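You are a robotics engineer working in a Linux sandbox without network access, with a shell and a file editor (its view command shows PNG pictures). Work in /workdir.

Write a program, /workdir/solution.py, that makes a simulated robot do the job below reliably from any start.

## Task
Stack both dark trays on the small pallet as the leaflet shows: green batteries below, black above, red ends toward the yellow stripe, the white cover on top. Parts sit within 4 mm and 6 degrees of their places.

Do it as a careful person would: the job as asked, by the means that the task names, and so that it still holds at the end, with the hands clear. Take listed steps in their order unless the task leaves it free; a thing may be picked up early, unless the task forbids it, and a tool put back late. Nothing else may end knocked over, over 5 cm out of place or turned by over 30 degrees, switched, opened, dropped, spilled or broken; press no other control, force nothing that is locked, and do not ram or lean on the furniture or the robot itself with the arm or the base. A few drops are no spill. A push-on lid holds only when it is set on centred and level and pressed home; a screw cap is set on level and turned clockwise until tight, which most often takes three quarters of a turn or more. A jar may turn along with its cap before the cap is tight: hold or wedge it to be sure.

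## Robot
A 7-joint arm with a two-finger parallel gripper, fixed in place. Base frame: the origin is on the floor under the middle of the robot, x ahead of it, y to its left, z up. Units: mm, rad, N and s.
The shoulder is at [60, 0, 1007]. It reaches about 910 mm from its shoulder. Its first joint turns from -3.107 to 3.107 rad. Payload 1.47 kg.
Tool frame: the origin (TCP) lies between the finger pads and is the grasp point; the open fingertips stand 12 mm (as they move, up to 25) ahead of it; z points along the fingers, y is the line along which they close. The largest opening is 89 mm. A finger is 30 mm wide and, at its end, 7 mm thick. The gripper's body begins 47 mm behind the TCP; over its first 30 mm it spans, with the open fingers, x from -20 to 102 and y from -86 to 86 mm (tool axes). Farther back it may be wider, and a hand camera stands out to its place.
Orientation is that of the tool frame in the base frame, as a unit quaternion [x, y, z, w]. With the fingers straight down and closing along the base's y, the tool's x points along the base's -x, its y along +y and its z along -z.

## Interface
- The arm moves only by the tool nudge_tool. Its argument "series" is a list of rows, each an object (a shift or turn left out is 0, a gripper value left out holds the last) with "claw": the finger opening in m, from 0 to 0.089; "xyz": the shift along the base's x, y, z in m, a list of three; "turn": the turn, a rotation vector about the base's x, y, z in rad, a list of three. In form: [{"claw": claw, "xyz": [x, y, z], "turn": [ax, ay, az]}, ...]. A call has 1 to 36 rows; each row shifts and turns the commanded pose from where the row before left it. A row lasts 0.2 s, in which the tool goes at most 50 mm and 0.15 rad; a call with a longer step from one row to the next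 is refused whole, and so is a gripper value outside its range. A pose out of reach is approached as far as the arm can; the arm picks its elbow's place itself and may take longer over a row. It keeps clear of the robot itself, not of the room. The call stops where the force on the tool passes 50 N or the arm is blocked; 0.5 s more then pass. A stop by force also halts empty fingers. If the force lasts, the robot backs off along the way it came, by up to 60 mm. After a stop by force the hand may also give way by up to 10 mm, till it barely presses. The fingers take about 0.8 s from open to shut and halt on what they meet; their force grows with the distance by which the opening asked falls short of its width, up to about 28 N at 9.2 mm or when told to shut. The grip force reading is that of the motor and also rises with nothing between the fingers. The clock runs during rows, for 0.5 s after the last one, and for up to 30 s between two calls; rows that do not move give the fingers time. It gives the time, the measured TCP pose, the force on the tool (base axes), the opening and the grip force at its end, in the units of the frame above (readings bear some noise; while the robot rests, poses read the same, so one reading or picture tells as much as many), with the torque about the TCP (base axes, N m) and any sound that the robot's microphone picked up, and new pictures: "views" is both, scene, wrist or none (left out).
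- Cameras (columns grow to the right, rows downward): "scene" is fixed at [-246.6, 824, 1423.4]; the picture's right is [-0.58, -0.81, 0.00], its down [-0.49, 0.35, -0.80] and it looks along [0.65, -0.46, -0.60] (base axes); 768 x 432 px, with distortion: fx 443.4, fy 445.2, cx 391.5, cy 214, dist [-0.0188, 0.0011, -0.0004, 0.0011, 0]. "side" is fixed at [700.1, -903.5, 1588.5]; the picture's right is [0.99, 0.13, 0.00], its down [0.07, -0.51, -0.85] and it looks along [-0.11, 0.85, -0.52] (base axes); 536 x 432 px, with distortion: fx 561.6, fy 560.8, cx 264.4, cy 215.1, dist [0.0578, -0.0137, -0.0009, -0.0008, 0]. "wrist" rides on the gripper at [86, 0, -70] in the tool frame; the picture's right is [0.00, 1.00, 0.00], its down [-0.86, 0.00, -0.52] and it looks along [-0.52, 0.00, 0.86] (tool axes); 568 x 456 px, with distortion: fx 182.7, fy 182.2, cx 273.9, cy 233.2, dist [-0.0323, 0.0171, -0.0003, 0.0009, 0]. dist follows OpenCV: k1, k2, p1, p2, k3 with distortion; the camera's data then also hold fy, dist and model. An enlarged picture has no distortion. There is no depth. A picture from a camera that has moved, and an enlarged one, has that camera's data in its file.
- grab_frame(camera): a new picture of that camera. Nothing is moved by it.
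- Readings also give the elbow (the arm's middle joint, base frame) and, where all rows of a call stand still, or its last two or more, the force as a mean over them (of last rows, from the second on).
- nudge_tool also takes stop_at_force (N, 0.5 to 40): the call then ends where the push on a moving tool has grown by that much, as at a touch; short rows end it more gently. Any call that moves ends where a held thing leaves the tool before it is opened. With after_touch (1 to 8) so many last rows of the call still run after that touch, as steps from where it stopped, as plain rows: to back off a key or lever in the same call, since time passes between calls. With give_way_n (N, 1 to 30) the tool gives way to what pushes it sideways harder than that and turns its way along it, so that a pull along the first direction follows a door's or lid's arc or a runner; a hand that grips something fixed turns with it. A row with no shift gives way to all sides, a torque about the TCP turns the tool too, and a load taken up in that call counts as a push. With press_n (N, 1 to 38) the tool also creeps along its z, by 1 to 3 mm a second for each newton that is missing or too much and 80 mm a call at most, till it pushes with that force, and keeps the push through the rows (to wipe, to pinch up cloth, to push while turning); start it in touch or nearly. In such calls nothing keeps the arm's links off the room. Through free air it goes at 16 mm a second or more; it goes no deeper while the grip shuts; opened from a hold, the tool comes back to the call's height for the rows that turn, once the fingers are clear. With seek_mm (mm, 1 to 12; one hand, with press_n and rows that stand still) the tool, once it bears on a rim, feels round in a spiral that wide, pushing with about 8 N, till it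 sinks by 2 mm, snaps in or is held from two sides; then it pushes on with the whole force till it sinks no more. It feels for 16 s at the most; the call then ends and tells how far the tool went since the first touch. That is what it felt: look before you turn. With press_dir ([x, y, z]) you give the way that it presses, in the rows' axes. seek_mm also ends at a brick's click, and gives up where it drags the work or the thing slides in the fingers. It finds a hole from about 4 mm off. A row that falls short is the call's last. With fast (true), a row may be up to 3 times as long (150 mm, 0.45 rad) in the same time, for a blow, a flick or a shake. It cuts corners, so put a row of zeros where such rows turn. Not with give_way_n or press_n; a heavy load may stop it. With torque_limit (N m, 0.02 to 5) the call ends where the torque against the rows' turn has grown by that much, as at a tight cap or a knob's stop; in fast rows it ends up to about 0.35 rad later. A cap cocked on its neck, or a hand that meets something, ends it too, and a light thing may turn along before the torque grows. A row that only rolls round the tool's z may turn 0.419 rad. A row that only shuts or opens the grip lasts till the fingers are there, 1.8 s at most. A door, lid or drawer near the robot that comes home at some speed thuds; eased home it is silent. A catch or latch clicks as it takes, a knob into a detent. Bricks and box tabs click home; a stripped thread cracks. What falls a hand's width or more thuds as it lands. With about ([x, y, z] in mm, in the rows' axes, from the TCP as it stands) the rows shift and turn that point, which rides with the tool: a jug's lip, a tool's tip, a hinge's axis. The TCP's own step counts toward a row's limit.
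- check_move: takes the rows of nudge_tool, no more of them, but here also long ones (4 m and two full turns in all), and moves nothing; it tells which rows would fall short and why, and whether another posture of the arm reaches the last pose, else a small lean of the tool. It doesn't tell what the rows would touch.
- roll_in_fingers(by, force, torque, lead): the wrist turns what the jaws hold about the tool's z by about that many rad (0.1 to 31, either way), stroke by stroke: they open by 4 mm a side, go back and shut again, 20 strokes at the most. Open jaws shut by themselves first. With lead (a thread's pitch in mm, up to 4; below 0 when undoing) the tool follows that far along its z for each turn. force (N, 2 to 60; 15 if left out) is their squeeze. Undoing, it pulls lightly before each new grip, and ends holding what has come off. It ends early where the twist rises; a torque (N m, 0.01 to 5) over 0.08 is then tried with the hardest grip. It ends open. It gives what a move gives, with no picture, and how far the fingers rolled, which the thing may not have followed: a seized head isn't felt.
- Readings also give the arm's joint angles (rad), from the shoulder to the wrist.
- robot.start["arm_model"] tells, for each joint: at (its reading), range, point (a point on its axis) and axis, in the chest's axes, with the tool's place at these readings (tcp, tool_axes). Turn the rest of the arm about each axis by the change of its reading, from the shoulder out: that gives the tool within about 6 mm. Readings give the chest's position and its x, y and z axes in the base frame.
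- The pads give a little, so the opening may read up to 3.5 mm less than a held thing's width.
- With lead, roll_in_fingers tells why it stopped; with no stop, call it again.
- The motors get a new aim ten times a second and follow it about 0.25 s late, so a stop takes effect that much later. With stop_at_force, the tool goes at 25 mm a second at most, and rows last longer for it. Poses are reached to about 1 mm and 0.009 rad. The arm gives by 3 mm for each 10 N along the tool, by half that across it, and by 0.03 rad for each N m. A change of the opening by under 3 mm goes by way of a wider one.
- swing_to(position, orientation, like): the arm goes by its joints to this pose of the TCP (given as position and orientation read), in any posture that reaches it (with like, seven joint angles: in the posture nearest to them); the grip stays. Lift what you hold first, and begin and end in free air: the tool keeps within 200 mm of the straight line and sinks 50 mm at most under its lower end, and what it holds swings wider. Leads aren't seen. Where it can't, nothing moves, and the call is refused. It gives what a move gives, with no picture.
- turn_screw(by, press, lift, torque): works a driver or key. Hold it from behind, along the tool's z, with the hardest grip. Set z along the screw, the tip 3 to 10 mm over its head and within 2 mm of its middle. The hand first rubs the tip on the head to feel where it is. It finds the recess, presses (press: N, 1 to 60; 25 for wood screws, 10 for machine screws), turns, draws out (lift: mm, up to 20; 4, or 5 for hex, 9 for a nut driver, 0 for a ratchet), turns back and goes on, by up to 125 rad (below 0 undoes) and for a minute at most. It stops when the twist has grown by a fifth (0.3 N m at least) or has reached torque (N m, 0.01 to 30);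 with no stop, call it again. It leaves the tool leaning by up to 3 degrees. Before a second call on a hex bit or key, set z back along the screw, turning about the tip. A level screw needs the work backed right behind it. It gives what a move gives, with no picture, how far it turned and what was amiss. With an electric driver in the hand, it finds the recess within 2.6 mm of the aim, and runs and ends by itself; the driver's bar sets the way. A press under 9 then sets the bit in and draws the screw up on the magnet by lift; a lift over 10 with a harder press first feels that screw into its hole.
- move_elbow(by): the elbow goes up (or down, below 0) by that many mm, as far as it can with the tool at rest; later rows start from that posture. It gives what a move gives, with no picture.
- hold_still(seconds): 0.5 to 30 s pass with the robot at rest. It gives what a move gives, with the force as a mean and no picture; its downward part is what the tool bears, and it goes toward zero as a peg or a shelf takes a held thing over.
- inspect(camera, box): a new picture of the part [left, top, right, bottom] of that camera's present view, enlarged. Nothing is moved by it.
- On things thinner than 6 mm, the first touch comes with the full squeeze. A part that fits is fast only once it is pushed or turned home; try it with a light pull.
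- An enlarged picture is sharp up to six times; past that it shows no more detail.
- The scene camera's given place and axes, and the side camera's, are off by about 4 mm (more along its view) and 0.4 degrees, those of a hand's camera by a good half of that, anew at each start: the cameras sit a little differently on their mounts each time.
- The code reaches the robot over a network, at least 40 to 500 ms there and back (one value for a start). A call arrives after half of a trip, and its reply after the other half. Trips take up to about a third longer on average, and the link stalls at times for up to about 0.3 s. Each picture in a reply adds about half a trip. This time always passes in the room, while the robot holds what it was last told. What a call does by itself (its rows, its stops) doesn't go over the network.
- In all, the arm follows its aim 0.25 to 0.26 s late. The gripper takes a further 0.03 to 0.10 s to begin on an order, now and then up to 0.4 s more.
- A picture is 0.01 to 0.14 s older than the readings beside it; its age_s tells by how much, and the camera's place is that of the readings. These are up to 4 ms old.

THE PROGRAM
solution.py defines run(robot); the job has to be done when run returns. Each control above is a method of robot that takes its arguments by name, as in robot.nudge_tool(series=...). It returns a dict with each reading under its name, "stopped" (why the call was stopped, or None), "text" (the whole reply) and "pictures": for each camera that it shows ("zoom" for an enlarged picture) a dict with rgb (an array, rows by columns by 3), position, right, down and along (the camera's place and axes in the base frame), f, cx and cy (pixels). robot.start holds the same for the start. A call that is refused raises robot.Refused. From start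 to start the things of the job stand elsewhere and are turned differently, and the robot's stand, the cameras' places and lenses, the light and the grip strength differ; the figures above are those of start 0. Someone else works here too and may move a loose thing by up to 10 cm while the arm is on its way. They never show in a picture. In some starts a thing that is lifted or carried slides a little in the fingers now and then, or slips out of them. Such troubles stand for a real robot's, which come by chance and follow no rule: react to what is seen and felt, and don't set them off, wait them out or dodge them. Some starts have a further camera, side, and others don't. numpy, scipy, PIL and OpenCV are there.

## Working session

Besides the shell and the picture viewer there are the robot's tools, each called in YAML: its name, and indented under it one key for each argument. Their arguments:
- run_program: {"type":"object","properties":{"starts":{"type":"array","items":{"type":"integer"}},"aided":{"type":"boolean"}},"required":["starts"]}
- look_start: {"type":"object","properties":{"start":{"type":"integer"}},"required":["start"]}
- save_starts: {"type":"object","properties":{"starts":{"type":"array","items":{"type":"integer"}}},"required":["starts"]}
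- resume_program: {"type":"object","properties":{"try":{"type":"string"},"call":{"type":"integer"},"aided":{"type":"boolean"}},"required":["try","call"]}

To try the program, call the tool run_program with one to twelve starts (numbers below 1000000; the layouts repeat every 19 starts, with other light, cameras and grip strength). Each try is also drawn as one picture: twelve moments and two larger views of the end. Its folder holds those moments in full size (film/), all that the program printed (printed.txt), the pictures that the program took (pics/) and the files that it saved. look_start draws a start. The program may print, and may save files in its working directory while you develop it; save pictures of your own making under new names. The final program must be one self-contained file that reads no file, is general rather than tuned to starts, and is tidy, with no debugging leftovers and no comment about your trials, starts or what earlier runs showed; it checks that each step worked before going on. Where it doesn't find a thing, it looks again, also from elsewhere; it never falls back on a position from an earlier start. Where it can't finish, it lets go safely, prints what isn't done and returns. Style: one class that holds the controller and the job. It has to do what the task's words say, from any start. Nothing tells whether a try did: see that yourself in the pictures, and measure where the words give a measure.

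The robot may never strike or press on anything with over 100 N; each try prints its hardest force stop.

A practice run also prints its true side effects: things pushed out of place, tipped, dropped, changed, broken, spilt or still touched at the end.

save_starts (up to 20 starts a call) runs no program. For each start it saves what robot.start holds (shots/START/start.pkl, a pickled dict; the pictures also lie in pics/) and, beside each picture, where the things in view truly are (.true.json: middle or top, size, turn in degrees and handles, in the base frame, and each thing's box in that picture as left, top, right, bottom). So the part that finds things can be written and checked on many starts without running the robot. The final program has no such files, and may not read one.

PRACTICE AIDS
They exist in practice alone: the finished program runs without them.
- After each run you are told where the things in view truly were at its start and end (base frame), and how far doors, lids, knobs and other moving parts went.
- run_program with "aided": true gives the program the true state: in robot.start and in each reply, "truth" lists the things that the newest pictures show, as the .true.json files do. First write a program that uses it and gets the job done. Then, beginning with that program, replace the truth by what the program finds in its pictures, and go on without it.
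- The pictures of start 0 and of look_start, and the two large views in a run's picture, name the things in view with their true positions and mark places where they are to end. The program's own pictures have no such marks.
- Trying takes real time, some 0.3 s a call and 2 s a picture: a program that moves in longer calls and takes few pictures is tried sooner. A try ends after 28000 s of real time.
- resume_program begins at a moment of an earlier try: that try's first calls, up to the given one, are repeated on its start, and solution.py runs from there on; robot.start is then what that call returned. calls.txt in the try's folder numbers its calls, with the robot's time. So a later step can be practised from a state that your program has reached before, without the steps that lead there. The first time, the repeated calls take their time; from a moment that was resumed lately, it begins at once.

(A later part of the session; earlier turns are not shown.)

```bash
cd /workdir && cat src/a_geometry.py src/b_vision.py
```

```text
"""Stack two trays of batteries and a cover on the pallet, in the leaflet's order.

Units are mm, rad and N. A pose is a 4 x 4 matrix in the robot's base frame. A thing's
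own frame has its origin in the middle of its underside, x along its length and z up.
A battery's red end lies toward -x, the pallet's yellow stripe toward -y.
"""
from contextlib import suppress
from functools import lru_cache
from itertools import product
from types import SimpleNamespace as Record

import cv2
import numpy as np
from numpy.linalg import inv, norm
from scipy.ndimage import maximum_filter
from scipy.spatial.transform import Rotation

X, Y, Z = np.eye(3)
DEG = np.pi / 180


# ---------------------------------------------------------------- poses

def turn(vector):
    return Rotation.from_rotvec(vector).as_matrix()


def turn_between(start, end):
    """The rotation vector (base axes) that takes one pose's axes to the other's."""
    return Rotation.from_matrix(end[:3, :3] @ start[:3, :3].T).as_rotvec()


def make_pose(axes=np.eye(3), place=(0, 0, 0)):
    pose = np.eye(4)
    pose[:3, :3], pose[:3, 3] = axes, place
    return pose


def level_pose(place, yaw=0.0):
    return make_pose(turn(yaw * Z), place)


def shifted(pose, shift):
    return make_pose(pose[:3, :3], pose[:3, 3] + shift)


def apply(pose, points):
    return np.asarray(points) @ pose[:3, :3].T + pose[:3, 3]


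def heading(vector):
    return np.arctan2(vector[1], vector[0])


def toward(angle):
    return np.array([np.cos(angle), np.sin(angle), 0.0])


def wrap(angle):
    return (angle + np.pi) % (2 * np.pi) - np.pi


def unit(vectors):
    return vectors / (norm(vectors, axis=-1, keepdims=True) + 1e-12)


def dots(a, b):
    return (a * b).sum(-1)


def fingers_down(yaw):
    """Tool axes with the fingers straight down and the camera's side toward yaw."""
    return turn(yaw * Z) @ np.diag([1.0, -1.0, -1.0])


# ---------------------------------------------------------------- shapes

BENCH, DARK, RIM, SHADE = (150, 150, 135), (52, 50, 49), (66, 64, 63), (33, 33, 33)
GREEN, LABEL, DECK, YELLOW = (60, 150, 62), (38, 80, 42), (45, 125, 70), (200, 170, 45)
WHITE, PAPER, METAL = (190, 178, 170), (200, 190, 170), (205, 195, 170)
RED, BARCODE = (195, 60, 52), (170, 170, 165)

DECK_HEIGHT = 40.0      # the pallet's deck over the bench
TRAY_PITCH = 73.0       # from one tray's underside to the next one's
POCKET_FLOOR = 11.8
POCKETS = (-75, -25, 25, 75)
LEAFLET_LEAN = 27 * DEG


def make_shape(parts, step=3.0):
    """A shape of boxes (x range, y range, z range, colour, bevel), with points along their edges."""
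    low = np.array([[min(r) for r in part[:3]] for part in parts], float)
    high = np.array([[max(r) for r in part[:3]] for part in parts], float)
    rows = []
    for lo, hi, part in zip(low, high, parts):
        for along, s, t in product(range(3), (-1, 1), (-1, 1)):
            count = int((hi[along] - lo[along] - 2 * part[4] - 1) / step)
            first, second = s * np.eye(3)[(along + 1) % 3], t * np.eye(3)[(along + 2) % 3]
            centre = (lo + hi) / 2 + (first + second) * (hi - lo) / 2
            rows += [np.r_[centre + (k - (count - 1) / 2) * step * np.eye(3)[along], first, second, part[4]]
                     for k in range(count)]
    rows = np.array(rows)
    corners = np.array(list(product(*zip(low.min(0), high.max(0)))))
    return Record(low=low, high=high, colour=np.array([part[3] for part in parts], float), corners=corners,
                  points=rows[:, :3], first=rows[:, 3:6], second=rows[:, 6:9], bevel=rows[:, 9])


def tray_parts():
    floor = 11
    parts = [((-90, 90), (-45, 45), (0, 7), DARK, 0), ((-110, 110), (-65, 65), (7, floor), DARK, .7)]
    for s in (-1, 1):
        parts += [((-110, 110), (s * 61.1, s * 65), (floor, 39), DARK, .7),
                  ((s * 106.2, s * 110), (-65, 65), (floor, 33), DARK, .7)]
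        for t in (-1, 1):
            parts += [((s * 84.3, s * 110), (t * 61.1, t * 65), (floor, 80), DARK, .7),
                      ((s * 106.2, s * 110), (t * 41.2, t * 65), (floor, 80), DARK, .7)]
        for x in POCKETS:
            parts += [((x + s * 15.1, x + s * 16.8), (-52.2, 52.2), (floor, 25.2), RIM, 0),
                      ((x - 16.8, x + 16.8), (s * 50.4, s * 52.2), (floor, 25.2), RIM, 0)]
    return parts


def pallet_parts():
    deck = DECK_HEIGHT - 1.8        # its rounded edges show a little below its top
    parts = [((-129.9, 129.9), (-79.8, 79.8), (deck - 14, deck), DECK, 2),
             ((-98.6, 98.6), (-79.9, -70.5), (deck - 12, deck + .5), YELLOW, 0)]
    for s, t in product((-1, 1), repeat=2):
        parts += [((s * 85.5, s * 110.1), (t * 60.9, t * 65.2), (deck, deck + 8), DECK, .8),
                  ((s * 105.7, s * 110.1), (t * 41, t * 65.2), (deck, deck + 8), DECK, .8)]
    return parts


def battery_parts(colour, label):
    return [((-47.1, 47.1), (-11.6, 11.6), (0, 45), colour, 1),
            ((-40, 40), (-11.7, 11.7), (1.5, 38.2), label, 0),
            ((14.3, 37.1), (-11.8, 0), (6, 19.6), BARCODE, 0),
            ((-37.1, -14.3), (0, 11.8), (6, 19.6), BARCODE, 0),
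            ((-48, 48), (-12.4, 12.4), (45, 52.4), colour, .8),
            ((-28.2, 27.2), (-11.6, 11.6), (52.4, 57.5), colour, 1),
            ((-46.7, -28.2), (-10.4, 10.4), (52.4, 57.6), RED, 1),
            ((29, 45), (-6, 6), (52.4, 54.5), SHADE, .5),
            ((31, 44), (-2.4, 2.4), (54.5, 56.8), METAL, .3)]


SHAPES = {
    'tray': make_shape(tray_parts(), 4),
    'pallet': make_shape(pallet_parts()),
    'green': make_shape(battery_parts(GREEN, LABEL), 2),
    'black': make_shape(battery_parts(DARK, DARK), 2),
    'cover': make_shape([((-90, 90), (-45, 45), (0, 8.7), WHITE, 0),
                         ((-109.7, 109.7), (-64.8, 64.8), (8.7, 11.2), WHITE, .7),
                         ((-45.3, 45.3), (-8.2, 8.2), (11.2, 37.5), WHITE, 2.5)]),
    'leaflet': make_shape([((-210, 210), (0, 60), (z, z + 33), PAPER, 0) for z in range(0, 297, 33)] +
                          [((-210, 210), (60, 170), (30, 225), PAPER, 0)], 8),
}


def fingertip(opening):
    """How far the fingertips stand ahead of the TCP; the fingers swing on links."""
    return np.sqrt(53.2 ** 2 - (opening / 2 - 10) ** 2) - 28.2


@lru_cache(maxsize=None)
def hand_shape(opening, margin=0.0):
    """The gripper, its camera and the wrist, in the tool frame."""
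    tip, half = fingertip(opening), opening / 2
    boxes = [((-24, 24), (-50, 50), (-80, -47)), ((-52, 36), (-52, 52), (-140, -72)),
             ((-48, 48), (-48, 48), (-290, -140))]
    if not margin:
        boxes += [((68, 103), (-14, 14), (-90, -54)), ((30, 70), (-8, 8), (-115, -78))]
    for s in (-1, 1):
        boxes += [((-15, 15), (s * half, s * (half + 7)), (tip - 40, tip - 2)),
                  ((-13, 13), (s * half, s * (half + 7)), (tip - 5, tip)),
                  ((-8, 8), (s * half, s * (half + 13)), (tip - 40, tip - 9)),
                  ((-5, 5), (s * half, s * (half + 13)), (tip - 12, tip - 6.5)),
                  ((-16, 16), (s * (half - 2), s * (half + 17)), (tip - 53, tip - 40)),
                  ((-16, 16), (s * max(half - 25, 12), s * (half + 30)), (tip - 80, tip - 51)),
                  ((-8, 8), (s * half, s * (half + 43)), (tip - 90, tip - 57))]
    return make_shape([[(min(r) - margin, max(r) + margin) for r in box] + [SHADE, 0] for box in boxes], 5)


def entries(low, high, origins, rays):
    """How far rays go into boxes: per axis, and in all (inf where they miss). Rays and origins are columns."""
    scale = 1 / np.where(abs(rays) < 1e-9, 1e-9, rays).astype(np.float32)[:, None]
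    a, b = ((side.T[..., None].astype(np.float32) - origins[:, None].astype(np.float32)) * scale
            for side in (low, high))
    near = np.minimum(a, b)
    enter = near.max(0)
    enter[(enter > np.maximum(a, b).min(0)) | (enter < 0)] = np.inf
    return near, enter


def cast(shape, pose, origin, rays):
    """How far each ray goes to the shape, and the shaded colour of the face that it meets."""
    rays = rays @ pose[:3, :3]
    near, enter = entries(shape.low, shape.high, apply(inv(pose), origin)[:, None], np.ascontiguousarray(rays.T))
    each, part = np.arange(len(rays)), enter.argmin(0)
    axis = near[:, part, each].argmax(0)
    upward = -np.sign(rays[each, axis]) * pose[2, axis]
    return enter[part, each], shape.colour[part] * (.5 + .5 * np.maximum(upward, -.3))[:, None]


def cast_all(bodies, origin, rays):
    """The same for a list of (shape, pose); a ray that meets none of them shows the bench."""
    depth, colour = np.full(len(rays), np.inf), np.tile(np.array(BENCH, float), (len(rays), 1))
    for shape, pose in bodies:
        reach, shade = cast(shape, pose, origin, rays)
        nearer = reach < depth
        depth[nearer], colour[nearer] = reach[nearer], shade[nearer]
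    return depth, colour


def gap(shape, pose, other, other_pose, limit=30.0):
    """The distance between two shapes, up to the limit; 0 where they overlap."""
    least = limit
    for a, b, between in ((shape, other, inv(other_pose) @ pose), (other, shape, inv(pose) @ other_pose)):
        corners = apply(between, a.corners)
        if (corners.min(0) > b.corners[-1] + least).any() or (corners.max(0) < b.corners[0] - least).any():
            return least
        points = apply(between, a.points)
        points = points[((points > b.corners[0] - least) & (points < b.corners[-1] + least)).all(1)]
        if len(points):
            squares = sum(np.maximum(np.maximum(b.low[:, k] - points[:, k, None],
                                                points[:, k, None] - b.high[:, k]), 0) ** 2 for k in range(3))
            least = min(least, np.sqrt(squares.min()))
    return least


# ---------------------------------------------------------------- pictures

def camera_pose(picture):
    u, _, v = np.linalg.svd(np.c_[picture['right'], picture['down'], picture['along']])
    return make_pose(u @ v, picture['position'])


def make_view(picture, mount=np.eye(4), hand=None, bench=BENCH):
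    """A picture with its camera, put right by mount.

    hand is the (shape, pose) that blocks the view, bench the bench's colour as this camera sees it.
    """
    rgb = np.asarray(picture['rgb'], np.float32)
    return Record(rgb=rgb, smooth=cv2.GaussianBlur(rgb / 100, (0, 0), .8), hand=hand, bench=bench, colours=None,
                  pose=camera_pose(picture) @ mount, size=np.array(rgb.shape[1::-1]),
                  focal=np.array([picture['f'], picture.get('fy', picture['f'])]),
                  centre=np.array([picture['cx'], picture['cy']]), dist=picture.get('dist'))


def project(view, points):
    local = (points - view.pose[:3, 3]) @ view.pose[:3, :3]
    depth = np.maximum(local[..., 2], 1)
    x, y = local[..., 0] / depth, local[..., 1] / depth
    if view.dist is not None:
        k1, k2, p1, p2, k3 = view.dist
        r = x * x + y * y
        capped = np.minimum(r, 5)
        gain = 1 + capped * (k1 + capped * (k2 + capped * k3))
        x, y = (x * gain + 2 * p1 * x * y + p2 * (r + 2 * x * x),
                y * gain + 2 * p2 * x * y + p1 * (r + 2 * y * y))
    return np.stack([x, y], -1) * view.focal + view.centre


def ramp(values, zero, one):
    return np.clip((values - zero) / (one - zero), 0, 1)


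COLOURS = ('red', 'green', 'yellow', 'dark', 'white', 'paper', 'pale', 'bright', 'bench', 'shown')


def colour_maps(view):
    """For each of COLOURS a map of how well each pixel belongs to it, judged against the bench's colour."""
    if view.colours is None:
        shown = np.ones(view.rgb.shape[:2], np.uint8)
        if view.hand:
            shape, pose = view.hand
            for low, high in zip(shape.low, shape.high):
                pixels = project(view, apply(pose, list(product(*np.linspace(low, high, 5).T))))
                cv2.fillConvexPoly(shown, cv2.convexHull(pixels.clip(-3000, 3000).astype(np.int32)), 0)
        r, g, b = ((cv2.GaussianBlur(view.rgb, (0, 0), .6) + 4) / np.add(view.bench, 4)).transpose(2, 0, 1)
        tint, warmth = (cv2.GaussianBlur(np.log(ratio), (0, 0), .8) for ratio in (g / np.sqrt(r * b), r / b))
        plain = (shown > 0) & (g > .6) & (abs(tint) < .015) & (abs(warmth) < .06)
        exposure = np.median(g[plain]) if plain.sum() > 4000 else 1
        light = (r + g + b) / 3 / exposure
        maps = dict(red=ramp(r / np.maximum(g, b), 1.35, 1.8),
                    green=ramp(g / np.maximum(r, b), 1.1, 1.25),
                    yellow=ramp(np.minimum(r, 1.2 * g) / b, 1.6, 2.2) * ramp(g / r, 1.3, 1.1),
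                    dark=ramp(np.maximum(np.maximum(r, g), b) / exposure, .68, .52) * ramp(tint, .3, .15),
                    white=ramp(abs(tint + .06), .04, .02) * ramp(light, .7, .9) * ramp(warmth, .11, .06),
                    paper=ramp(abs(tint + .04), .028, .018) * ramp(light, .6, .75),
                    pale=ramp(light, .5, .7) * ramp(abs(tint), .3, .15),
                    bright=ramp(light, .7, 1.1) * ramp(abs(tint), .3, .15),
                    bench=ramp(tint, -.024, -.012) * ramp(tint, .08, .05) * ramp(light, .45, .6), shown=shown)
        view.colours = np.pad(np.array([maps[name] * shown for name in COLOURS], np.float32),
                              ((0, 0), (1, 1), (1, 1)))
    return view.colours


def colour_at(view, colour, points):
    pixels = np.clip(project(view, points) + 1.5, 0, view.size + 1).astype(int)
    return colour_maps(view)[colour, pixels[..., 1], pixels[..., 0]]


def bench_colour(views, pallet):
    """The bench's colour in these views, taken round the pallet."""
    points = apply(pallet, [(x, y, 0) for x, y in product(range(-180, 181, 15), range(-60, 136, 15))
                            if abs(x) > 160 or y > 100])
    samples = []
    for view in views:
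        pixels = project(view, points).astype(int)
        pixels = pixels[((pixels >= 0) & (pixels < view.size)).all(1)]
        samples += list(cv2.blur(view.rgb, (5, 5))[pixels[:, 1], pixels[:, 0]] + 4)
    samples = np.array(samples)
    samples = samples[samples.min(1) > .7 * np.percentile(samples.min(1), 75)]
    red, blue = np.median(samples[:, [0, 2]] / samples[:, 1:2], 0)
    return np.median(samples[:, 1]) * np.array([red, 1, blue]) - 4


def bare_places(views, centre, span, room, count):
    """Places within the span of centre where the bench is seen bare for this much room; the handiest first."""
    line = np.arange(-600, 601, 10)
    grid = np.stack(np.meshgrid(line, line, [0]), -1)[:, :, 0] + centre
    bare = np.max([colour_at(view, COLOURS.index('bench'), grid) for view in views], 0) > .5
    clear = 10 * cv2.distanceTransform(cv2.medianBlur(bare.astype(np.uint8), 3), cv2.DIST_L2, 5)
    worth = np.minimum(clear, room + 60) - abs(radius_of(grid) - HANDY_RADIUS) / 4
    worth[(clear < room) | (norm(grid - centre, axis=-1) > span)] = -np.inf
    places = []
    while worth.max() > -np.inf and len(places) < count:
        places.append(grid.reshape(-1, 3)[worth.argmax()])
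        worth[norm(grid - places[-1], axis=-1) < room] = -np.inf
< truncated lines 329-423 >
...     yaw = fine_yaws[k].mean()
        place = anchors[best] + nearby[j].mean(0) - turn(yaw * Z) @ pattern.anchor
        if fine.max() > least and norm(place - centre) < radius:
            found.append((fine.max(), level_pose(place, yaw) @ pattern.rest))
    return sorted(found, key=lambda match: -match[0])


# ---------------------------------------------------------------- fitting a shape to its edges

def visible_edges(view, shape, pose, others):
    """The shape's edge points that show in the view, with the change of colour expected across them.

    Faces seen at a grazing angle shine, so edges that have no other face in view are left out.
    """
    eye, axes = view.pose[:3, 3], pose[:3, :3]
    points, first, second = apply(pose, shape.points), shape.first @ axes.T, shape.second @ axes.T
    rays, pixels = unit(points - eye), project(view, points)
    facing = -np.array([dots(first, rays), dots(second, rays)])
    keep = (facing.max(0) > .2) & ((pixels > 4) & (pixels < view.size - 5)).all(1)
    points, first, second, rays, bevel = (a[keep] for a in (points, first, second, rays, shape.bevel))
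    contour = facing.min(0)[keep] <= 0
    along = np.cross(first, second)
    across = unit(np.cross(along, rays))
    across *= np.where(dots(across, first + second) < 0, -1, 1)[:, None]
    probes = unit(np.vstack([points, points + .4 * across, points - .4 * across]) - eye)
    depth, colour = cast_all([(shape, pose)] + others + ([view.hand] if view.hand else []), eye, probes)
    depth, colour = depth.reshape(3, -1), colour.reshape(3, -1, 3) / 100
    contrast, distance = colour[1] - colour[2], norm(points - eye, axis=1)
    keep = (depth[0] > distance - .3) & (depth[1] > distance - 2) & (norm(contrast, axis=1) > .1)
    contrast -= .6 * contrast.mean(1, keepdims=True)       # a change of hue tells more than one of brightness
    share = np.where(contour, dots(across, first) < dots(across, second), .5)[:, None]
    points = points - bevel[:, None] * (share * first + (1 - share) * second)
    return Record(points=apply(inv(pose), points[keep]), along=along[keep] @ axes, across=across[keep] @ axes,
                  contrast=unit(contrast[keep]),
                  weight=(norm(contrast, axis=1) * np.where(contour, 1, .4))[keep])


def edge_profiles(view, edges, pose, reach):
    """How strongly the picture shows each edge at 25 offsets across it, from -reach to reach."""
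    points = apply(pose, edges.points)
    pixels = project(view, points)
    slopes = np.stack([project(view, points + .1 * axis) - pixels for axis in np.eye(3)], 2) * 10
    along = unit(np.einsum('nij,nj->ni', slopes, edges.along @ pose[:3, :3].T))
    across = np.c_[-along[:, 1], along[:, 0]]
    direction = np.einsum('ni,nij->nj', across, slopes)
    side = np.sign(dots(direction, edges.across @ pose[:3, :3].T))[:, None]
    scale = norm(direction, axis=1)
    spacing = np.maximum(reach * scale / 12, .25)
    line = pixels[:, None] + (np.arange(-12, 13) * spacing[:, None])[..., None] * (across * side)[:, None]
    half = (across * side * np.maximum(spacing * .7, 1)[:, None])[:, None]
    change = sum(sign * cv2.remap(view.smooth, (line + sign * half + shift * along[:, None]).astype(np.float32),
                                  None, cv2.INTER_LINEAR, borderMode=cv2.BORDER_REPLICATE)
                 for sign in (-1, 1) for shift in (-1, 1)) / 2
    return Record(points=points, direction=unit(direction * side), spacing=spacing / scale, pixel=1 / scale,
                  strength=np.einsum('nkc,nc->nk', change, edges.contrast))


def edge_offsets(profiles):
    """Where each edge lies in its profile (mm), and how sure that is."""
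    strength, each = profiles.strength, np.arange(len(profiles.strength))
    peak = (strength * np.exp(-.5 * (np.arange(-12, 13) / 10) ** 2)).argmax(1).clip(1, 23)
    a, b, c = strength[each, peak - 1], strength[each, peak], strength[each, peak + 1]
    good = (b > .03) & (b >= a - .1 * b) & (b >= c - .1 * b)
    fine = np.clip(.5 * (a - c) / np.minimum(a - 2 * b + c, -1e-6), -1, 1)
    return (peak - 12 + fine) * profiles.spacing, np.where(good, b / (abs(b) + .12), 0)


def motion_slopes(profiles, frame_pose):
    """How far each edge moves for a shift along, or a turn about, the axes of a frame."""
    axes, arms = frame_pose[:3, :3], profiles.points - frame_pose[:3, 3]
    return np.c_[profiles.direction @ axes, np.cross(arms, profiles.direction) @ axes]


def motion(step):
    return make_pose(turn(step[3:]), step[:3])


def fit_pose(views, shape, pose, leeway, others=(), pivot=None):
    """Fit a shape to the pictures' edges. Returns its pose and the share of its edges that were found.

    leeway is how far the first guess may be off: three shifts and three turns in the frame pivot.
    """
    pivot = make_pose(place=pose[:3, 3]) if pivot is None else pivot
    leeway, guess, total = np.maximum(leeway, 1e-6), pose, np.zeros(6)
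    random = np.random.default_rng(0)
    lever = norm(apply(pose, shape.corners) - pivot[:3, 3], axis=1).max()
    widest = max(leeway[:3].max(), .7 * lever * leeway[3:].max())
    support = 0.0
    searches = [share for share in (1, .45, .2) if share * widest > 1.2]
    for stage, size in enumerate(searches + [2.0, 1.5, 1.2, 1.0]):
        if stage <= len(searches):
            sets = [(view, visible_edges(view, shape, pose, list(others))) for view in views]
            sets = [(view, edges) for view, edges in sets if len(edges.points) > 8]
            if not sets:
                return guess, 0.0
            weight = np.concatenate([edges.weight for _, edges in sets])
        reach = 1.6 * size * widest if stage < len(searches) else size
        each = [vars(edge_profiles(view, edges, pose, reach)) for view, edges in sets]
        profiles = Record(**{key: np.concatenate([one[key] for one in each]) for key in each[0]})
        slopes = motion_slopes(profiles, pivot)
        if stage < len(searches):
            some = random.permutation(len(weight))[:500]
            steps = np.vstack([np.zeros(6), random.uniform(-1, 1, (3000, 6)) * leeway * size])
            cells = np.rint(steps @ (slopes / profiles.spacing[:, None])[some].T).clip(-13, 13).astype(int) + 13
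            votes = profiles.strength[some].clip(0)
            votes = np.pad(votes / (votes + .15) * weight[some, None], ((0, 0), (1, 1)))
            step = steps[votes[np.arange(len(some)), cells].sum(1).argmax()]
        else:
            offsets, sure = edge_offsets(profiles)
            tolerance = np.maximum(size / 2.5, .6 * profiles.pixel)
            step = np.zeros(6)
            for _ in range(3):
                trust = weight * sure / (1 + ((offsets - slopes @ step) / tolerance) ** 2) ** 2
                step = np.linalg.solve(slopes.T @ (slopes * trust[:, None]) + np.diag(leeway ** -2),
                                       slopes.T @ (trust * offsets) - total * leeway ** -2)
            support = weight @ ((sure > .3) & (abs(offsets - slopes @ step) < 1.5 * tolerance)) / weight.sum()
        total = total + step
        pose = pivot @ motion(total) @ inv(pivot) @ guess
    return pose, support


def fit_mount(views, shape, pose):
    """Fit a shape at rest together with the error in the hand camera's mounting, which it puts right."""
    mount = np.eye(4)
    stiffness = np.diag(np.r_[1e-3, 1e-3, 1e-3, 1e9, 1e9, 1, .02, .02, .02, 2e3, 2e3, 2e3])
    for reach in (7, 6, 5, 4, 3, 2, 1.5, 1.2, 1.2, 1.2):
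        pivot, normal, pull = make_pose(place=pose[:3, 3]), stiffness.copy(), np.zeros(12)
        for view in views:
            edges = visible_edges(view, shape, pose, [])
            if len(edges.points) > 8:
                profiles = edge_profiles(view, edges, pose, reach)
                offsets, sure = edge_offsets(profiles)
                slopes = np.c_[motion_slopes(profiles, pivot), -motion_slopes(profiles, view.pose)]
                trust = edges.weight * sure / (1 + (2.5 * offsets / reach) ** 2) ** 2
                normal += slopes.T @ (slopes * trust[:, None])
                pull += slopes.T @ (trust * offsets)
        step = np.linalg.solve(normal, pull)
        pose, mount = pivot @ motion(step[:6]) @ inv(pivot) @ pose, mount @ motion(step[6:])
        for view in views:
            view.pose = view.pose @ motion(step[6:])
    return pose, mount


# ---------------------------------------------------------------- finding a thing however it lies

SEARCH_DISTANCE = 280.0
LOOKS = {RED: ('red', 4), METAL: ('pale', 4), BARCODE: ('pale', 6), GREEN: ('green', 1), LABEL: ('green', 1),
         WHITE: ('white', 1)}       # how a part shows, and how telling that is; all others are dark
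MARKS = {'tray': [('dark', (0, 0, 20))], 'cover': [('white', (0, 0, 12))],
         'green': [('red', (-37.5, 0, 56)), ('green', (0, 0, 29))],
         'black': [('red', (-37.5, 0, 56)), ('dark', (0, 0, 29))]}
SKETCHES = dict(SHAPES, tray=make_shape([((-110, 110), (-65, 65), (7, 36), DARK, 0)] + [
    ((s * 88, s * 110), (t * 45, t * 65), (36, 80), DARK, 0) for s, t in product((-1, 1), repeat=2)]))


def make_evidence(view, bodies, cell):
    """For each colour, how much each cell of an enlarged view speaks for something besides the known bodies.

    A cell is that many mm wide at the distance of a search.
    """
    count = (view.size * SEARCH_DISTANCE / view.focal / cell).astype(int)
    pixels = (np.dstack(np.meshgrid(*map(np.arange, count))) + .5) * view.size / count - .5
    rays = unit(np.dstack([(pixels - view.centre) / view.focal, np.ones(count[::-1])]) @ view.pose[:3, :3].T)
    depth, drawn = cast_all(bodies, view.pose[:3, 3], rays.reshape(-1, 3))
    drawn = cv2.resize(drawn.reshape(rays.shape).astype(np.float32), view.size.tolist(),
                       interpolation=cv2.INTER_NEAREST)
    expected = colour_maps(Record(rgb=drawn, hand=None, bench=BENCH, colours=None))
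    seen = colour_maps(view)
    maps = seen * (1.6 - .85 * maximum_filter(expected, (1, 11, 11))) - .6 * seen[COLOURS.index('shown')]
    cells = [cv2.resize(one[1:-1, 1:-1], count.tolist(), interpolation=cv2.INTER_AREA).ravel() for one in maps]
    return Record(view=view, maps=maps, cells=np.array(cells), cell=cell, depth=depth,
                  rays=rays.reshape(-1, 3).astype(np.float32))


def explained(evidence, kind, axes, places):
    """How much of the evidence the thing would explain at each of many poses, as a share of its own size."""
    shape, total = SKETCHES[kind], 0
    names, stress = zip(*(LOOKS.get(tuple(colour), ('dark', 1)) for colour in shape.colour))
    radius, axes = norm(np.ptp(shape.corners, axis=0)) / 2, axes.astype(np.float32)
    for one in evidence:
        offsets = one.view.pose[:3, 3] - places
        centres = (axes @ shape.corners.mean(0) - offsets).astype(np.float32)
        guess, cell = np.nonzero(centres @ one.rays.T > np.sqrt(abs(dots(centres, centres) - radius ** 2))[:, None])
        origins = np.einsum('ni,nij->jn', offsets, axes).astype(np.float32)[:, guess]
        rays = np.einsum('ni,nij->jn', one.rays[cell], axes[guess])
        hit = entries(shape.corners[:1], shape.corners[-1:], origins, rays)[1][0] < one.depth[cell] + 4
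        enter = entries(shape.low, shape.high, origins.compress(hit, 1), rays.compress(hit, 1))[1]
        gains = (one.cells[[COLOURS.index(name) for name in names]] * np.c_[list(stress)])[enter.argmin(0), cell[hit]]
        gains *= enter.min(0) < one.depth[cell[hit]] + 4
        total += np.bincount(guess[hit], gains, len(places)) * one.cell ** 2
    return total / len(evidence) / (np.pi * radius ** 2)


def first_guesses(evidence, kind, centre, count):
    """Poses round centre that put one of the thing's marks where its colour is seen; half of them lie flat."""
    random, axes, places = np.random.default_rng(0), np.empty((0, 3, 3)), np.empty((0, 3))
    spots = centre + random.uniform((-220, -220, 0), (220, 220, 260), (400000, 3))
    pixels = [np.clip(project(one.view, spots) + 1.5, 0, one.view.size + 1).astype(int).T for one in evidence]
    for colour, mark in MARKS[kind]:
        votes = sum(one.maps[COLOURS.index(colour), y, x].clip(0) for one, (x, y) in zip(evidence, pixels))
        if votes.max() > 1.3:
            odds = votes.astype(float) ** 5
            least_up = .5 if kind in ('tray', 'cover') else -1
            angles = random.uniform((0, least_up, 0), (2 * np.pi, 1, 2 * np.pi), (count, 3))
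            angles[:, 1] = np.arccos(angles[:, 1])
            angles[::2, :2] = np.round(angles[::2, :2] / (np.pi / 2)) * np.pi / 2
            turned = Rotation.from_euler('zxz', angles).as_matrix()
            axes = np.vstack([axes, turned])
            places = np.vstack([places, random.choice(spots, count, p=odds / odds.sum()) - turned @ mark])
    return axes, places


def ground_under(bodies, centre):
    """A function that gives the height of the bench or the known bodies at places near centre."""
    line, sky = np.arange(-300, 300, 3), centre + 20000 * Z
    rays = unit(np.stack(np.meshgrid(line, line, [0], indexing='ij'), -1).reshape(-1, 3) + centre - sky)
    heights = np.maximum(sky[2] + cast_all(bodies, sky, rays)[0] * rays[:, 2], centre[2]).reshape(len(line), -1)
    heights = cv2.erode(heights, np.ones((3, 3)))
    return lambda x, y: heights[tuple(((a - b + 301.5) / 3).clip(0, 199).astype(int) for a, b in zip((x, y), centre))]


def likely_poses(views, bodies, kind, centre, count=6):
    """Scored poses round centre, which lies on the bench, that best explain the colours; bred from many guesses."""
    corners, random = SHAPES[kind].corners, np.random.default_rng(0)
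    size, core = norm(np.ptp(corners, axis=0)), corners.mean(0)
    coarse, fine = ([make_evidence(view, bodies, size / cells) for view in views] for cells in (11, 20))
    axes, places = first_guesses(fine, kind, centre, 4000)
    ground, probes = ground_under(bodies, centre), np.array(list(product(*np.linspace(corners[0], corners[-1], 3).T)))
    for spread in (.24, .18, .13, .1, .075, .055, .04, .03, 0) if len(axes) else ():
        outlines = axes @ probes.T + places[..., None]
        sunk = np.maximum(ground(outlines[:, 0], outlines[:, 1]) - outlines[:, 2] - 4, 0).mean(1)
        scores = explained(coarse if spread > .09 else fine, kind, axes, places)
        rank, leaders = scores + .06 * abs(axes[:, 2]).max(1) - sunk / 25, []
        while len(leaders) < count + 200 * spread and rank.max() > -np.inf:
            leaders.append(rank.argmax())
            rank[norm(outlines - outlines[leaders[-1]], axis=1).mean(1) < size / 6] = -np.inf
        if not spread:
            return [(scores[k], make_pose(axes[k], places[k])) for k in leaders]
        parents = np.tile(leaders, 30)
        noise = random.normal(0, spread, (len(parents), 6)) * (np.arange(len(parents)) >= len(leaders))[:, None]
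        middles = outlines.mean(2)[parents] + noise[:, :3] * size / 4
        axes = turn(noise[:, 3:]) @ axes[parents]
        places = middles - axes @ core
    return []
```

```bash
cd /workdir && sed -n 95,200p src/b_vision.py
```

```text
    worth = np.minimum(clear, room + 60) - abs(radius_of(grid) - HANDY_RADIUS) / 4
    worth[(clear < room) | (norm(grid - centre, axis=-1) > span)] = -np.inf
    places = []
    while worth.max() > -np.inf and len(places) < count:
        places.append(grid.reshape(-1, 3)[worth.argmax()])
        worth[norm(grid - places[-1], axis=-1) < room] = -np.inf
    return places


# ---------------------------------------------------------------- finding standing things by their colours

def patch(xs, ys, z, colour, weight, under=None, count=(6, 4)):
    """Points of a pattern; with under, a point counts only where its whole column has the colour."""
    places = list(product(np.linspace(*xs, count[0]), np.linspace(*ys, count[1])))
    return [(x, y, z, x, y, z if under is None else under, COLOURS.index(colour), weight / len(places))
            for x, y in places]


def frame(x, y, z, colour, weight, under=None, count=(8, 5)):
    """The same, round a rectangle."""
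    return (patch((-x, x), (-y, y), z, colour, weight / 2, under, (count[0], 2)) +
            patch((-x, x), (-.8 * y, .8 * y), z, colour, weight / 2, under, (2, count[1])))


def make_pattern(points, turns, step, rest=np.eye(4), period=2 * np.pi, spread=1):
    """A pattern whose first patch, spread steps wide, anchors the search; rest is the thing's pose on a level place."""
    rows = np.array(points)
    colour = rows[:, 6].astype(int)
    anchor = rows[:np.argmax(np.r_[(rows[:, 6:] != rows[0, 6:]).any(1), True])]
    return Record(top=rows[:, :3], bottom=rows[:, 3:6], colour=colour, weight=rows[:, 7], step=step, rest=rest,
                  spread=spread, anchor=anchor[:, :3].mean(0), yaws=np.arange(turns) * period / turns)


def battery_pattern(body, other):
    return make_pattern(patch((-43, -32), (-6, 6), 58, 'red', .3, count=(3, 3)) +
                        patch((-22, 24), (-8, 8), 57, body, .35, count=(6, 3)) +
                        patch((-22, 24), (-8, 8), 57, other, -.35, count=(4, 2)) +
                        patch((-20, 44), (-9, 9), 51, 'bench', -.3, count=(6, 2)) +
                        patch((34, 41), (0, 0), 57, 'bright', .15, count=(3, 1)) +
                        frame(55, 19, 54, 'bench', .2) + frame(45, 9, 3, 'bench', -.3) +
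                        patch((-37, -37), (-17, 17), 58, 'red', -.2, count=(1, 2)), 60, 3)


def leaflet_pattern():
    rest = make_pose(turn(-LEAFLET_LEAN * X))
    rows = np.array(patch((-203, 203), (7, 7), 0, 'paper', .5, count=(14, 1)) +
                    patch((-203, 203), (20, 120), 0, 'paper', .5, count=(2, 8)) +
                    patch((-200, 200), (-9, -9), 0, 'bench', .3, count=(14, 1)) +
                    patch((-200, 200), (-9, -9), 0, 'paper', -.3, count=(14, 1)) +
                    patch((-220, 220), (20, 120), 0, 'paper', -.5, count=(2, 8)))
    rows[:, :3] = rows[:, 3:6] = apply(rest, rows[:, [0, 2, 1]])
    return make_pattern(rows, 90, 10, rest)


PATTERNS = {
    'pallet': make_pattern(patch((-90, 90), (-75, -75), 41, 'yellow', .4, count=(9, 1)) +
                           frame(120, 60, 40, 'green', .3) + patch((-90, 90), (-40, 40), 40, 'green', .3) +
                           frame(140, 90, 40, 'green', -.5, under=20) +
                           patch((-108, 108), (-75, -75), 41, 'yellow', -.1, count=(2, 1)), 90, 5),
    'tray': make_pattern(patch((-80, 80), (-40, 40), 20, 'dark', .3) +
                         frame(104, 59, 33, 'dark', .5, under=10) +
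                         patch((-107, 107), (-62, 62), 75, 'dark', .2, under=45, count=(2, 2)) +
                         frame(119, 74, 33, 'dark', -.6, under=8), 24, 11, period=np.pi, spread=4),
    'cover': make_pattern(patch((-80, 80), (-40, 40), 12, 'white', .4) + frame(104, 59, 12, 'white', .6) +
                          frame(117, 72, 12, 'white', -.7), 24, 11, period=np.pi, spread=4),
    'green': battery_pattern('green', 'dark'),
    'black': battery_pattern('dark', 'green'),
    'leaflet': leaflet_pattern(),
}


def pattern_scores(view, pattern, anchors, yaw):
    axes = turn(yaw * Z)
    places = (anchors - axes @ pattern.anchor)[:, None].astype(np.float32)
    values = colour_at(view, pattern.colour, places + pattern.top @ axes.T)
    column = (pattern.top != pattern.bottom).any(1)
    if column.any():
        below = colour_at(view, pattern.colour[column], places + pattern.bottom[column] @ axes.T)
        values[:, column] = np.minimum(values[:, column], below)
    return values @ pattern.weight


def match_pattern(view, pattern, centre, radius, least=.5, most=6):
    """Poses within the radius of centre, and on its level, where the pattern's colours fit; best first."""
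    span = radius + norm(pattern.anchor[:2])
    line = np.arange(-span, span, pattern.step)
    grid = np.stack(np.meshgrid(line, line, [pattern.anchor[2]], indexing='ij'), -1)[:, :, 0] + centre
    anchors = grid[cv2.blur(colour_at(view, pattern.colour[0], grid), (pattern.spread,) * 2) > .6]
    if not len(anchors):
        return []
    scores = np.array([pattern_scores(view, pattern, anchors, yaw) for yaw in pattern.yaws])
    yaws, scores = pattern.yaws[scores.argmax(0)], scores.max(0)
    nearby = np.array(list(product(range(-2, 3), range(-2, 3), [0]))) * pattern.step / 3
    found = []
    while scores.max() > least - .2 and len(found) < most:
        best = scores.argmax()
        scores[norm(anchors - anchors[best], axis=1) < 6 * pattern.step] = -1
        fine_yaws = yaws[best] + np.arange(-2, 3) * pattern.yaws[1] / 3
        fine = np.array([pattern_scores(view, pattern, anchors[best] + nearby, yaw) for yaw in fine_yaws])
        k, j = np.nonzero(fine > fine.max() - .01)
        yaw = fine_yaws[k].mean()
        place = anchors[best] + nearby[j].mean(0) - turn(yaw * Z) @ pattern.anchor
        if fine.max() > least and norm(place - centre) < radius:
            found.append((fine.max(), level_pose(place, yaw) @ pattern.rest))
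    return sorted(found, key=lambda match: -match[0])
```

```bash
cd /workdir && cat src/c_paths.py src/d_grasps.py
```

```text
# ---------------------------------------------------------------- the arm's reach and its paths

SHOULDER = np.array([60.0, 0.0, 1007.0])
CAMERA = np.array([86.0, 0.0, -70.0])       # the wrist camera in the tool frame
HANDY_RADIUS = 540.0                        # here the hand can come down at any lean
WIDE_OPEN = 89.0


def azimuth(place):
    return heading(place - SHOULDER)


def radius_of(places):
    return norm((places - SHOULDER)[..., :2], axis=-1)


def spare_reach(pose):
    """How much farther the arm could stretch with the tool at this pose."""
    fingers = pose[:3, 2]
    arm = pose[:3, 3] - 247 * fingers - SHOULDER
    along = arm @ fingers
    return 649 - np.hypot(along, norm(arm - along * fingers) - 76)


def wrist_is_bent(pose):
    """Whether the fingers point well below or beside the forearm's line; in line with it the wrist would flip."""
    fingers = pose[:3, 2]
    arm = pose[:3, 3] - 247 * fingers - SHOULDER
    arm -= 76 * unit(arm - (arm @ fingers) * fingers)
    length, ahead = np.clip(norm(arm), 60, 648), toward(heading(arm))
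    pitch = np.arcsin(unit(arm)[2]) - np.arccos((length ** 2 + 351 ** 2 - 298 ** 2) / (2 * 351 * length)) - 12.7 * DEG
    return fingers @ (np.sin(pitch) * ahead - np.cos(pitch) * Z) + abs(fingers @ np.cross(Z, ahead)) / 2 > .15


def within_reach(pose, spare=12.0):
    """The pose, leaned outward about the TCP as far as it takes to reach it."""
    axis, leaned = np.cross(toward(azimuth(pose[:3, 3])), Z), pose
    for _ in range(20):
        missing = spare - spare_reach(leaned)
        if missing < .05:
            break
        leaned = make_pose(turn(missing / 260 * axis) @ leaned[:3, :3], pose[:3, 3])
    return leaned


def straight(start, end, step, angle=.1):
    shift, swing = end[:3, 3] - start[:3, 3], turn_between(start, end)
    count = int(max(norm(shift) / step, norm(swing) / angle)) + 1
    return [make_pose(turn(share * swing) @ start[:3, :3], start[:3, 3] + share * shift)
            for share in np.arange(1, count + 1) / count]


def to_polar(pose, twist_near=0.0):
    """A tool pose as radius, azimuth, height, the hand's twist from facing outward, and its two tilts."""
    place = pose[:3, 3]
    yaw = np.arctan2(pose[1, 0] + pose[0, 1], pose[0, 0] - pose[1, 1])
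    tilt = Rotation.from_matrix(fingers_down(yaw).T @ pose[:3, :3]).as_rotvec()
    twist = twist_near + wrap(yaw - azimuth(place) - twist_near)
    return np.r_[radius_of(place), azimuth(place), place[2], twist, tilt[:2]]


def from_polar(radius, angle, height, twist, tilt_x=0.0, tilt_y=0.0):
    return make_pose(fingers_down(angle + twist) @ turn([tilt_x, tilt_y, 0]),
                     np.r_[(SHOULDER + radius * toward(angle))[:2], height])


def distances(knots):
    """How far it is over the ground from the first polar knot to each."""
    return np.r_[0, np.hypot(np.diff(knots[:, 0]), np.diff(knots[:, 1]) * knots[1:, 0]).cumsum()]


def polar_line(start, end, step, bow=(0, 0)):
    """Polar knots from start to end, about a step apart; bow moves the line's middle outward and to the left."""
    shares, change = np.linspace(0, 1, 200), end - start
    line = start + np.outer(shares, change)
    line[:, :2] += np.outer(4 * shares * (1 - shares), np.divide(bow, (1, line[:, 0].mean())))
    rows = np.maximum(np.diff(distances(line)) / step, norm([change[1] + change[3], *change[4:]]) / .09 / 199)
    rows = np.r_[0, (rows + 1e-6).cumsum()]
    return line[np.searchsorted(rows, np.linspace(0, rows[-1], int(rows[-1]) + 2))]


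def curved(knots, step, angle=.1):
    """Tool poses along a line through polar knots; such a line never winds the wrist up."""
    poses = []
    for a, b in zip(knots, knots[1:]):
        change = b - a
        length = norm([change[0], change[1] * max(a[0], b[0]), change[2]])
        count = int(np.ceil(max(length / step, norm([change[1] + change[3], *change[4:]]) / angle) - .01))
        poses += [within_reach(from_polar(*(a + change * (k + 1) / count))) for k in range(count)]
    return poses


def map_cells(points):
    return tuple((points[:, :2] / 5 + 250).clip(0, 499).astype(int).T)


def height_map(things, bench):
    """For each cell the top of what stands within 20 mm of it; the stack and the leaflet get a wider berth."""
    heights = np.full((500, 500), bench)
    for thing in things:
        points = apply(thing.pose, SHAPES[thing.kind].points)
        np.maximum.at(heights, map_cells(points), points[:, 2] + 9 * (thing.fixed or points[:, 2].min() > bench + 30))
    return cv2.dilate(heights, cv2.getStructuringElement(cv2.MORPH_ELLIPSE, (9, 9)))


def arch(knots, points, heights, floor):
    """Raise polar knots till the points (tool frame) pass over the heights and the floor, with ramps between."""
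    knots = knots.copy()
    for knot in knots:
        for _ in range(4):
            places = apply(within_reach(from_polar(*knot)), points)
            lack = (np.maximum(heights[map_cells(places)], floor) - places[:, 2]).max() + 16
            if lack < 1:
                break
            knot[2] += lack
    way = distances(knots)
    knots[:, 2] = (knots[:, 2] - 1.5 * abs(way[:, None] - way)).max(1)
    return knots


def looking_at(target, axes, distance, slant=12 * DEG):
    """The tool pose whose camera has the target in the open part of its view; it leans out if it must."""
    for lean in np.arange(0, 60, 2) * DEG:
        leaned = turn(lean * np.cross(toward(azimuth(target)), Z)) @ axes
        pose = make_pose(leaned, target - leaned @ (CAMERA + distance * np.array([-np.sin(slant), 0, np.cos(slant)])))
        if spare_reach(pose) > 15:
            break
    return pose


# ---------------------------------------------------------------- grasps and places

STEEPEST = np.cos(56 * DEG)     # the fingers never lean more than this from straight down
ENTRY = {'tray': 8, 'cover': 8, 'green': 14, 'black': 14}     # how deep each kind sinks into its place


def grasps_on(top, closing, width, room, depth, slides, leans, cost=0.0, give=1.0, up=Z):
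    """Grasps from above on a rib of this width, as tool poses in the thing's frame.

    The fingers open by room more than the width and reach depth below top. They may slide along the rib,
    lean along it (degrees; above 0 the camera rises) and stand up to give degrees askew.
    """
    grasps = []
    for side, slide, lean in product((1, -1), slides, np.multiply(leans, DEG)):
        along = np.cross(side * closing, -up)
        axes = np.c_[along, side * closing, -up] @ turn(lean * Y)
        tip = top + slide * along - (depth - 14 * abs(np.sin(lean))) * up
        grasps.append(Record(pose=make_pose(axes, tip - fingertip(width) * axes[:, 2]), width=width, up=up,
                             opening=min(width + room, WIDE_OPEN), give=give * DEG,
                             cost=cost + abs(slide - 12 * np.sin(lean)) / 20 + abs(lean) * 3))
    return grasps


def tray_grasps():
    leans = range(0, 36, 5)
    grasps = grasps_on(25.2 * Z, X, 83.6, 6, 10, (-30, -15, 0), leans)
    for side in (-1, 1):
        grasps += grasps_on(25.2 * Z + side * 25 * X, X, 33.6, 6, 10, (-30, -15, 0), leans, cost=1.5)
        grasps += grasps_on(39 * Z + side * 63 * Y, Y, 4, 11, 13, (-30, -15, 0, 15), leans, cost=4)
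    return grasps


def battery_grasps():
    """Grasps on a battery with any face up. Those that lean far turn it over; shallow pinches pull it from a jam."""
    half, grasps = np.array([48, 12.5, 29]), []
    for face, closing, deep, shallow in ((Z, Y, 32, 16), (X, Y, 48, 25), (Y, Z, 21, 14)):
        slides = np.array([-.8, -.5, -.25, 0, .25, .5, .8]) * (half @ (1 - face - closing))
        for up in (face, -face):
            rib = 29 * Z + half * up, closing, 2 * half @ closing
            for depth, room, cost in ((deep, 14, 0), (deep, 7, 1), (shallow, 14, 3), (shallow, 7, 4)):
                grasps += grasps_on(*rib, room, depth, slides, (-45, -15, -8, 0, 8, 16, 24, 38, 45, 52), cost, 10, up)
            grasps += grasps_on(*rib, 4, 9, slides, (-8, 0, 8), 9, 10, up)
    return grasps


GRASPS = {'tray': tray_grasps(), 'green': battery_grasps(), 'black': battery_grasps(),
          'cover': grasps_on(37.5 * Z, Y, 16.4, 16, 21, (-15, 0, 15), (0, 10, 20, 30))}


def strain(tool):
    """Grows as the hand twists toward the end of its last joint's travel or points back at the robot."""
    twist = abs(to_polar(tool)[3]) / DEG
    return twist / 400 + max(twist - 130, 0) / 20 + 3 * max(-tool[:3, 2] @ toward(azimuth(tool[:3, 3])), 0)


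def can_hold(tool):
    """Whether the arm can hold the tool at this pose, with the fingers steep enough to work from above."""
    return -tool[2, 2] > STEEPEST and spare_reach(tool) > 10 and wrist_is_bent(tool)


def can_carry(start, end):
    return all(wrist_is_bent(shifted(tool, 50 * Z)) for tool in curved([to_polar(start), to_polar(end)], 200, .5))


def way_out(tool):
    """The steepest direction in which the open fingers can slide off what stands between them."""
    return unit(Z - tool[2, 1] * tool[:3, 1])


def resting_poses(kind, place, up):
    """Poses, turned all round, of a thing that rests at a place with this face up and can be righted from there."""
    axes = turn(np.cross(up, Z) * np.pi / 2)
    corners = SHAPES[kind].corners @ axes.T
    rest = make_pose(axes, -np.r_[corners.mean(0)[:2], corners[:, 2].min()])
    poses = [level_pose(place, yaw * DEG) @ rest for yaw in range(0, 360, 30)]
    next_faces = np.array([Z] if up[0] else [X, -X])
    rightings = [grasp.pose for grasp in GRASPS[kind]
                 if grasp.up @ up > .9 and (next_faces @ -grasp.pose[:3, 2]).max() > .7]
    return [pose for pose in poses if up[2] or any(can_hold(pose @ righting) for righting in rightings)]


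def both_ways(pose):
    return [pose, pose @ level_pose((0, 0, 0), np.pi)]


def middle(thing):
    return apply(thing.pose, SHAPES[thing.kind].corners.mean(0))


def outline(thing, margin):
    corners = SHAPES[thing.kind].corners
    return apply(thing.pose, corners + margin * np.sign(corners - corners.mean(0)))


def extent(thing, direction):
    """How far it is from a thing's middle to its surface in this direction."""
    return 200 - cast(SHAPES[thing.kind], thing.pose, middle(thing) + 200 * direction, -direction[None])[0][0]


def farthest(points, direction):
    """The middle of those points that lie farthest in a direction."""
    reach = points @ direction
    return points[reach > reach.max() - 1.5].mean(0)


def touching(point, axes):
    """The tool pose with these axes whose shut fingertips rest on the point."""
    return make_pose(axes, point - farthest(hand_shape(0).points @ axes.T, -Z))


def apart(thing, other):
    return norm(middle(thing) - middle(other))


def clearance(shape, pose, things, but, limit):
    """The distance, up to the limit, from a shape to the nearest of the things but one."""
    for thing in things:
        if thing is not but:
            limit = gap(shape, pose, SHAPES[thing.kind], thing.pose, limit)
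    return limit


def viewpoint(thing, tool, aside=0.0):
    """A tool pose from which to view a thing from above, with the hand twisted as at the given one."""
    axes = fingers_down(to_polar(tool)[[1, 3]].sum())
    distance = 200 if thing.kind in ('green', 'black') else 250
    return looking_at(middle(thing) + aside * axes[:, 1], axes, distance, 16 * DEG)


def same_place(thing, other):
    """Whether two things of one build would overlap."""
    shape, local = SHAPES[thing.kind], apply(inv(thing.pose), middle(other))
    return ((shape.corners == SHAPES[other.kind].corners).all() and
            ((local > shape.corners[0] - 5) & (local < shape.corners[-1] + 5)).all())


def is_at(thing, goals, limit):
    """Whether a thing sits at one of the goals, with its middle at most limit aside and no corner perched."""
    goal = min(goals, key=lambda goal: norm(turn_between(goal, thing.pose)))
    off = outline(thing, 0) - apply(goal, SHAPES[thing.kind].corners)
    return max(norm(off.mean(0)[:2]), abs(off[:, 2]).max()) < limit and norm(turn_between(goal, thing.pose)) < 4 * DEG
```

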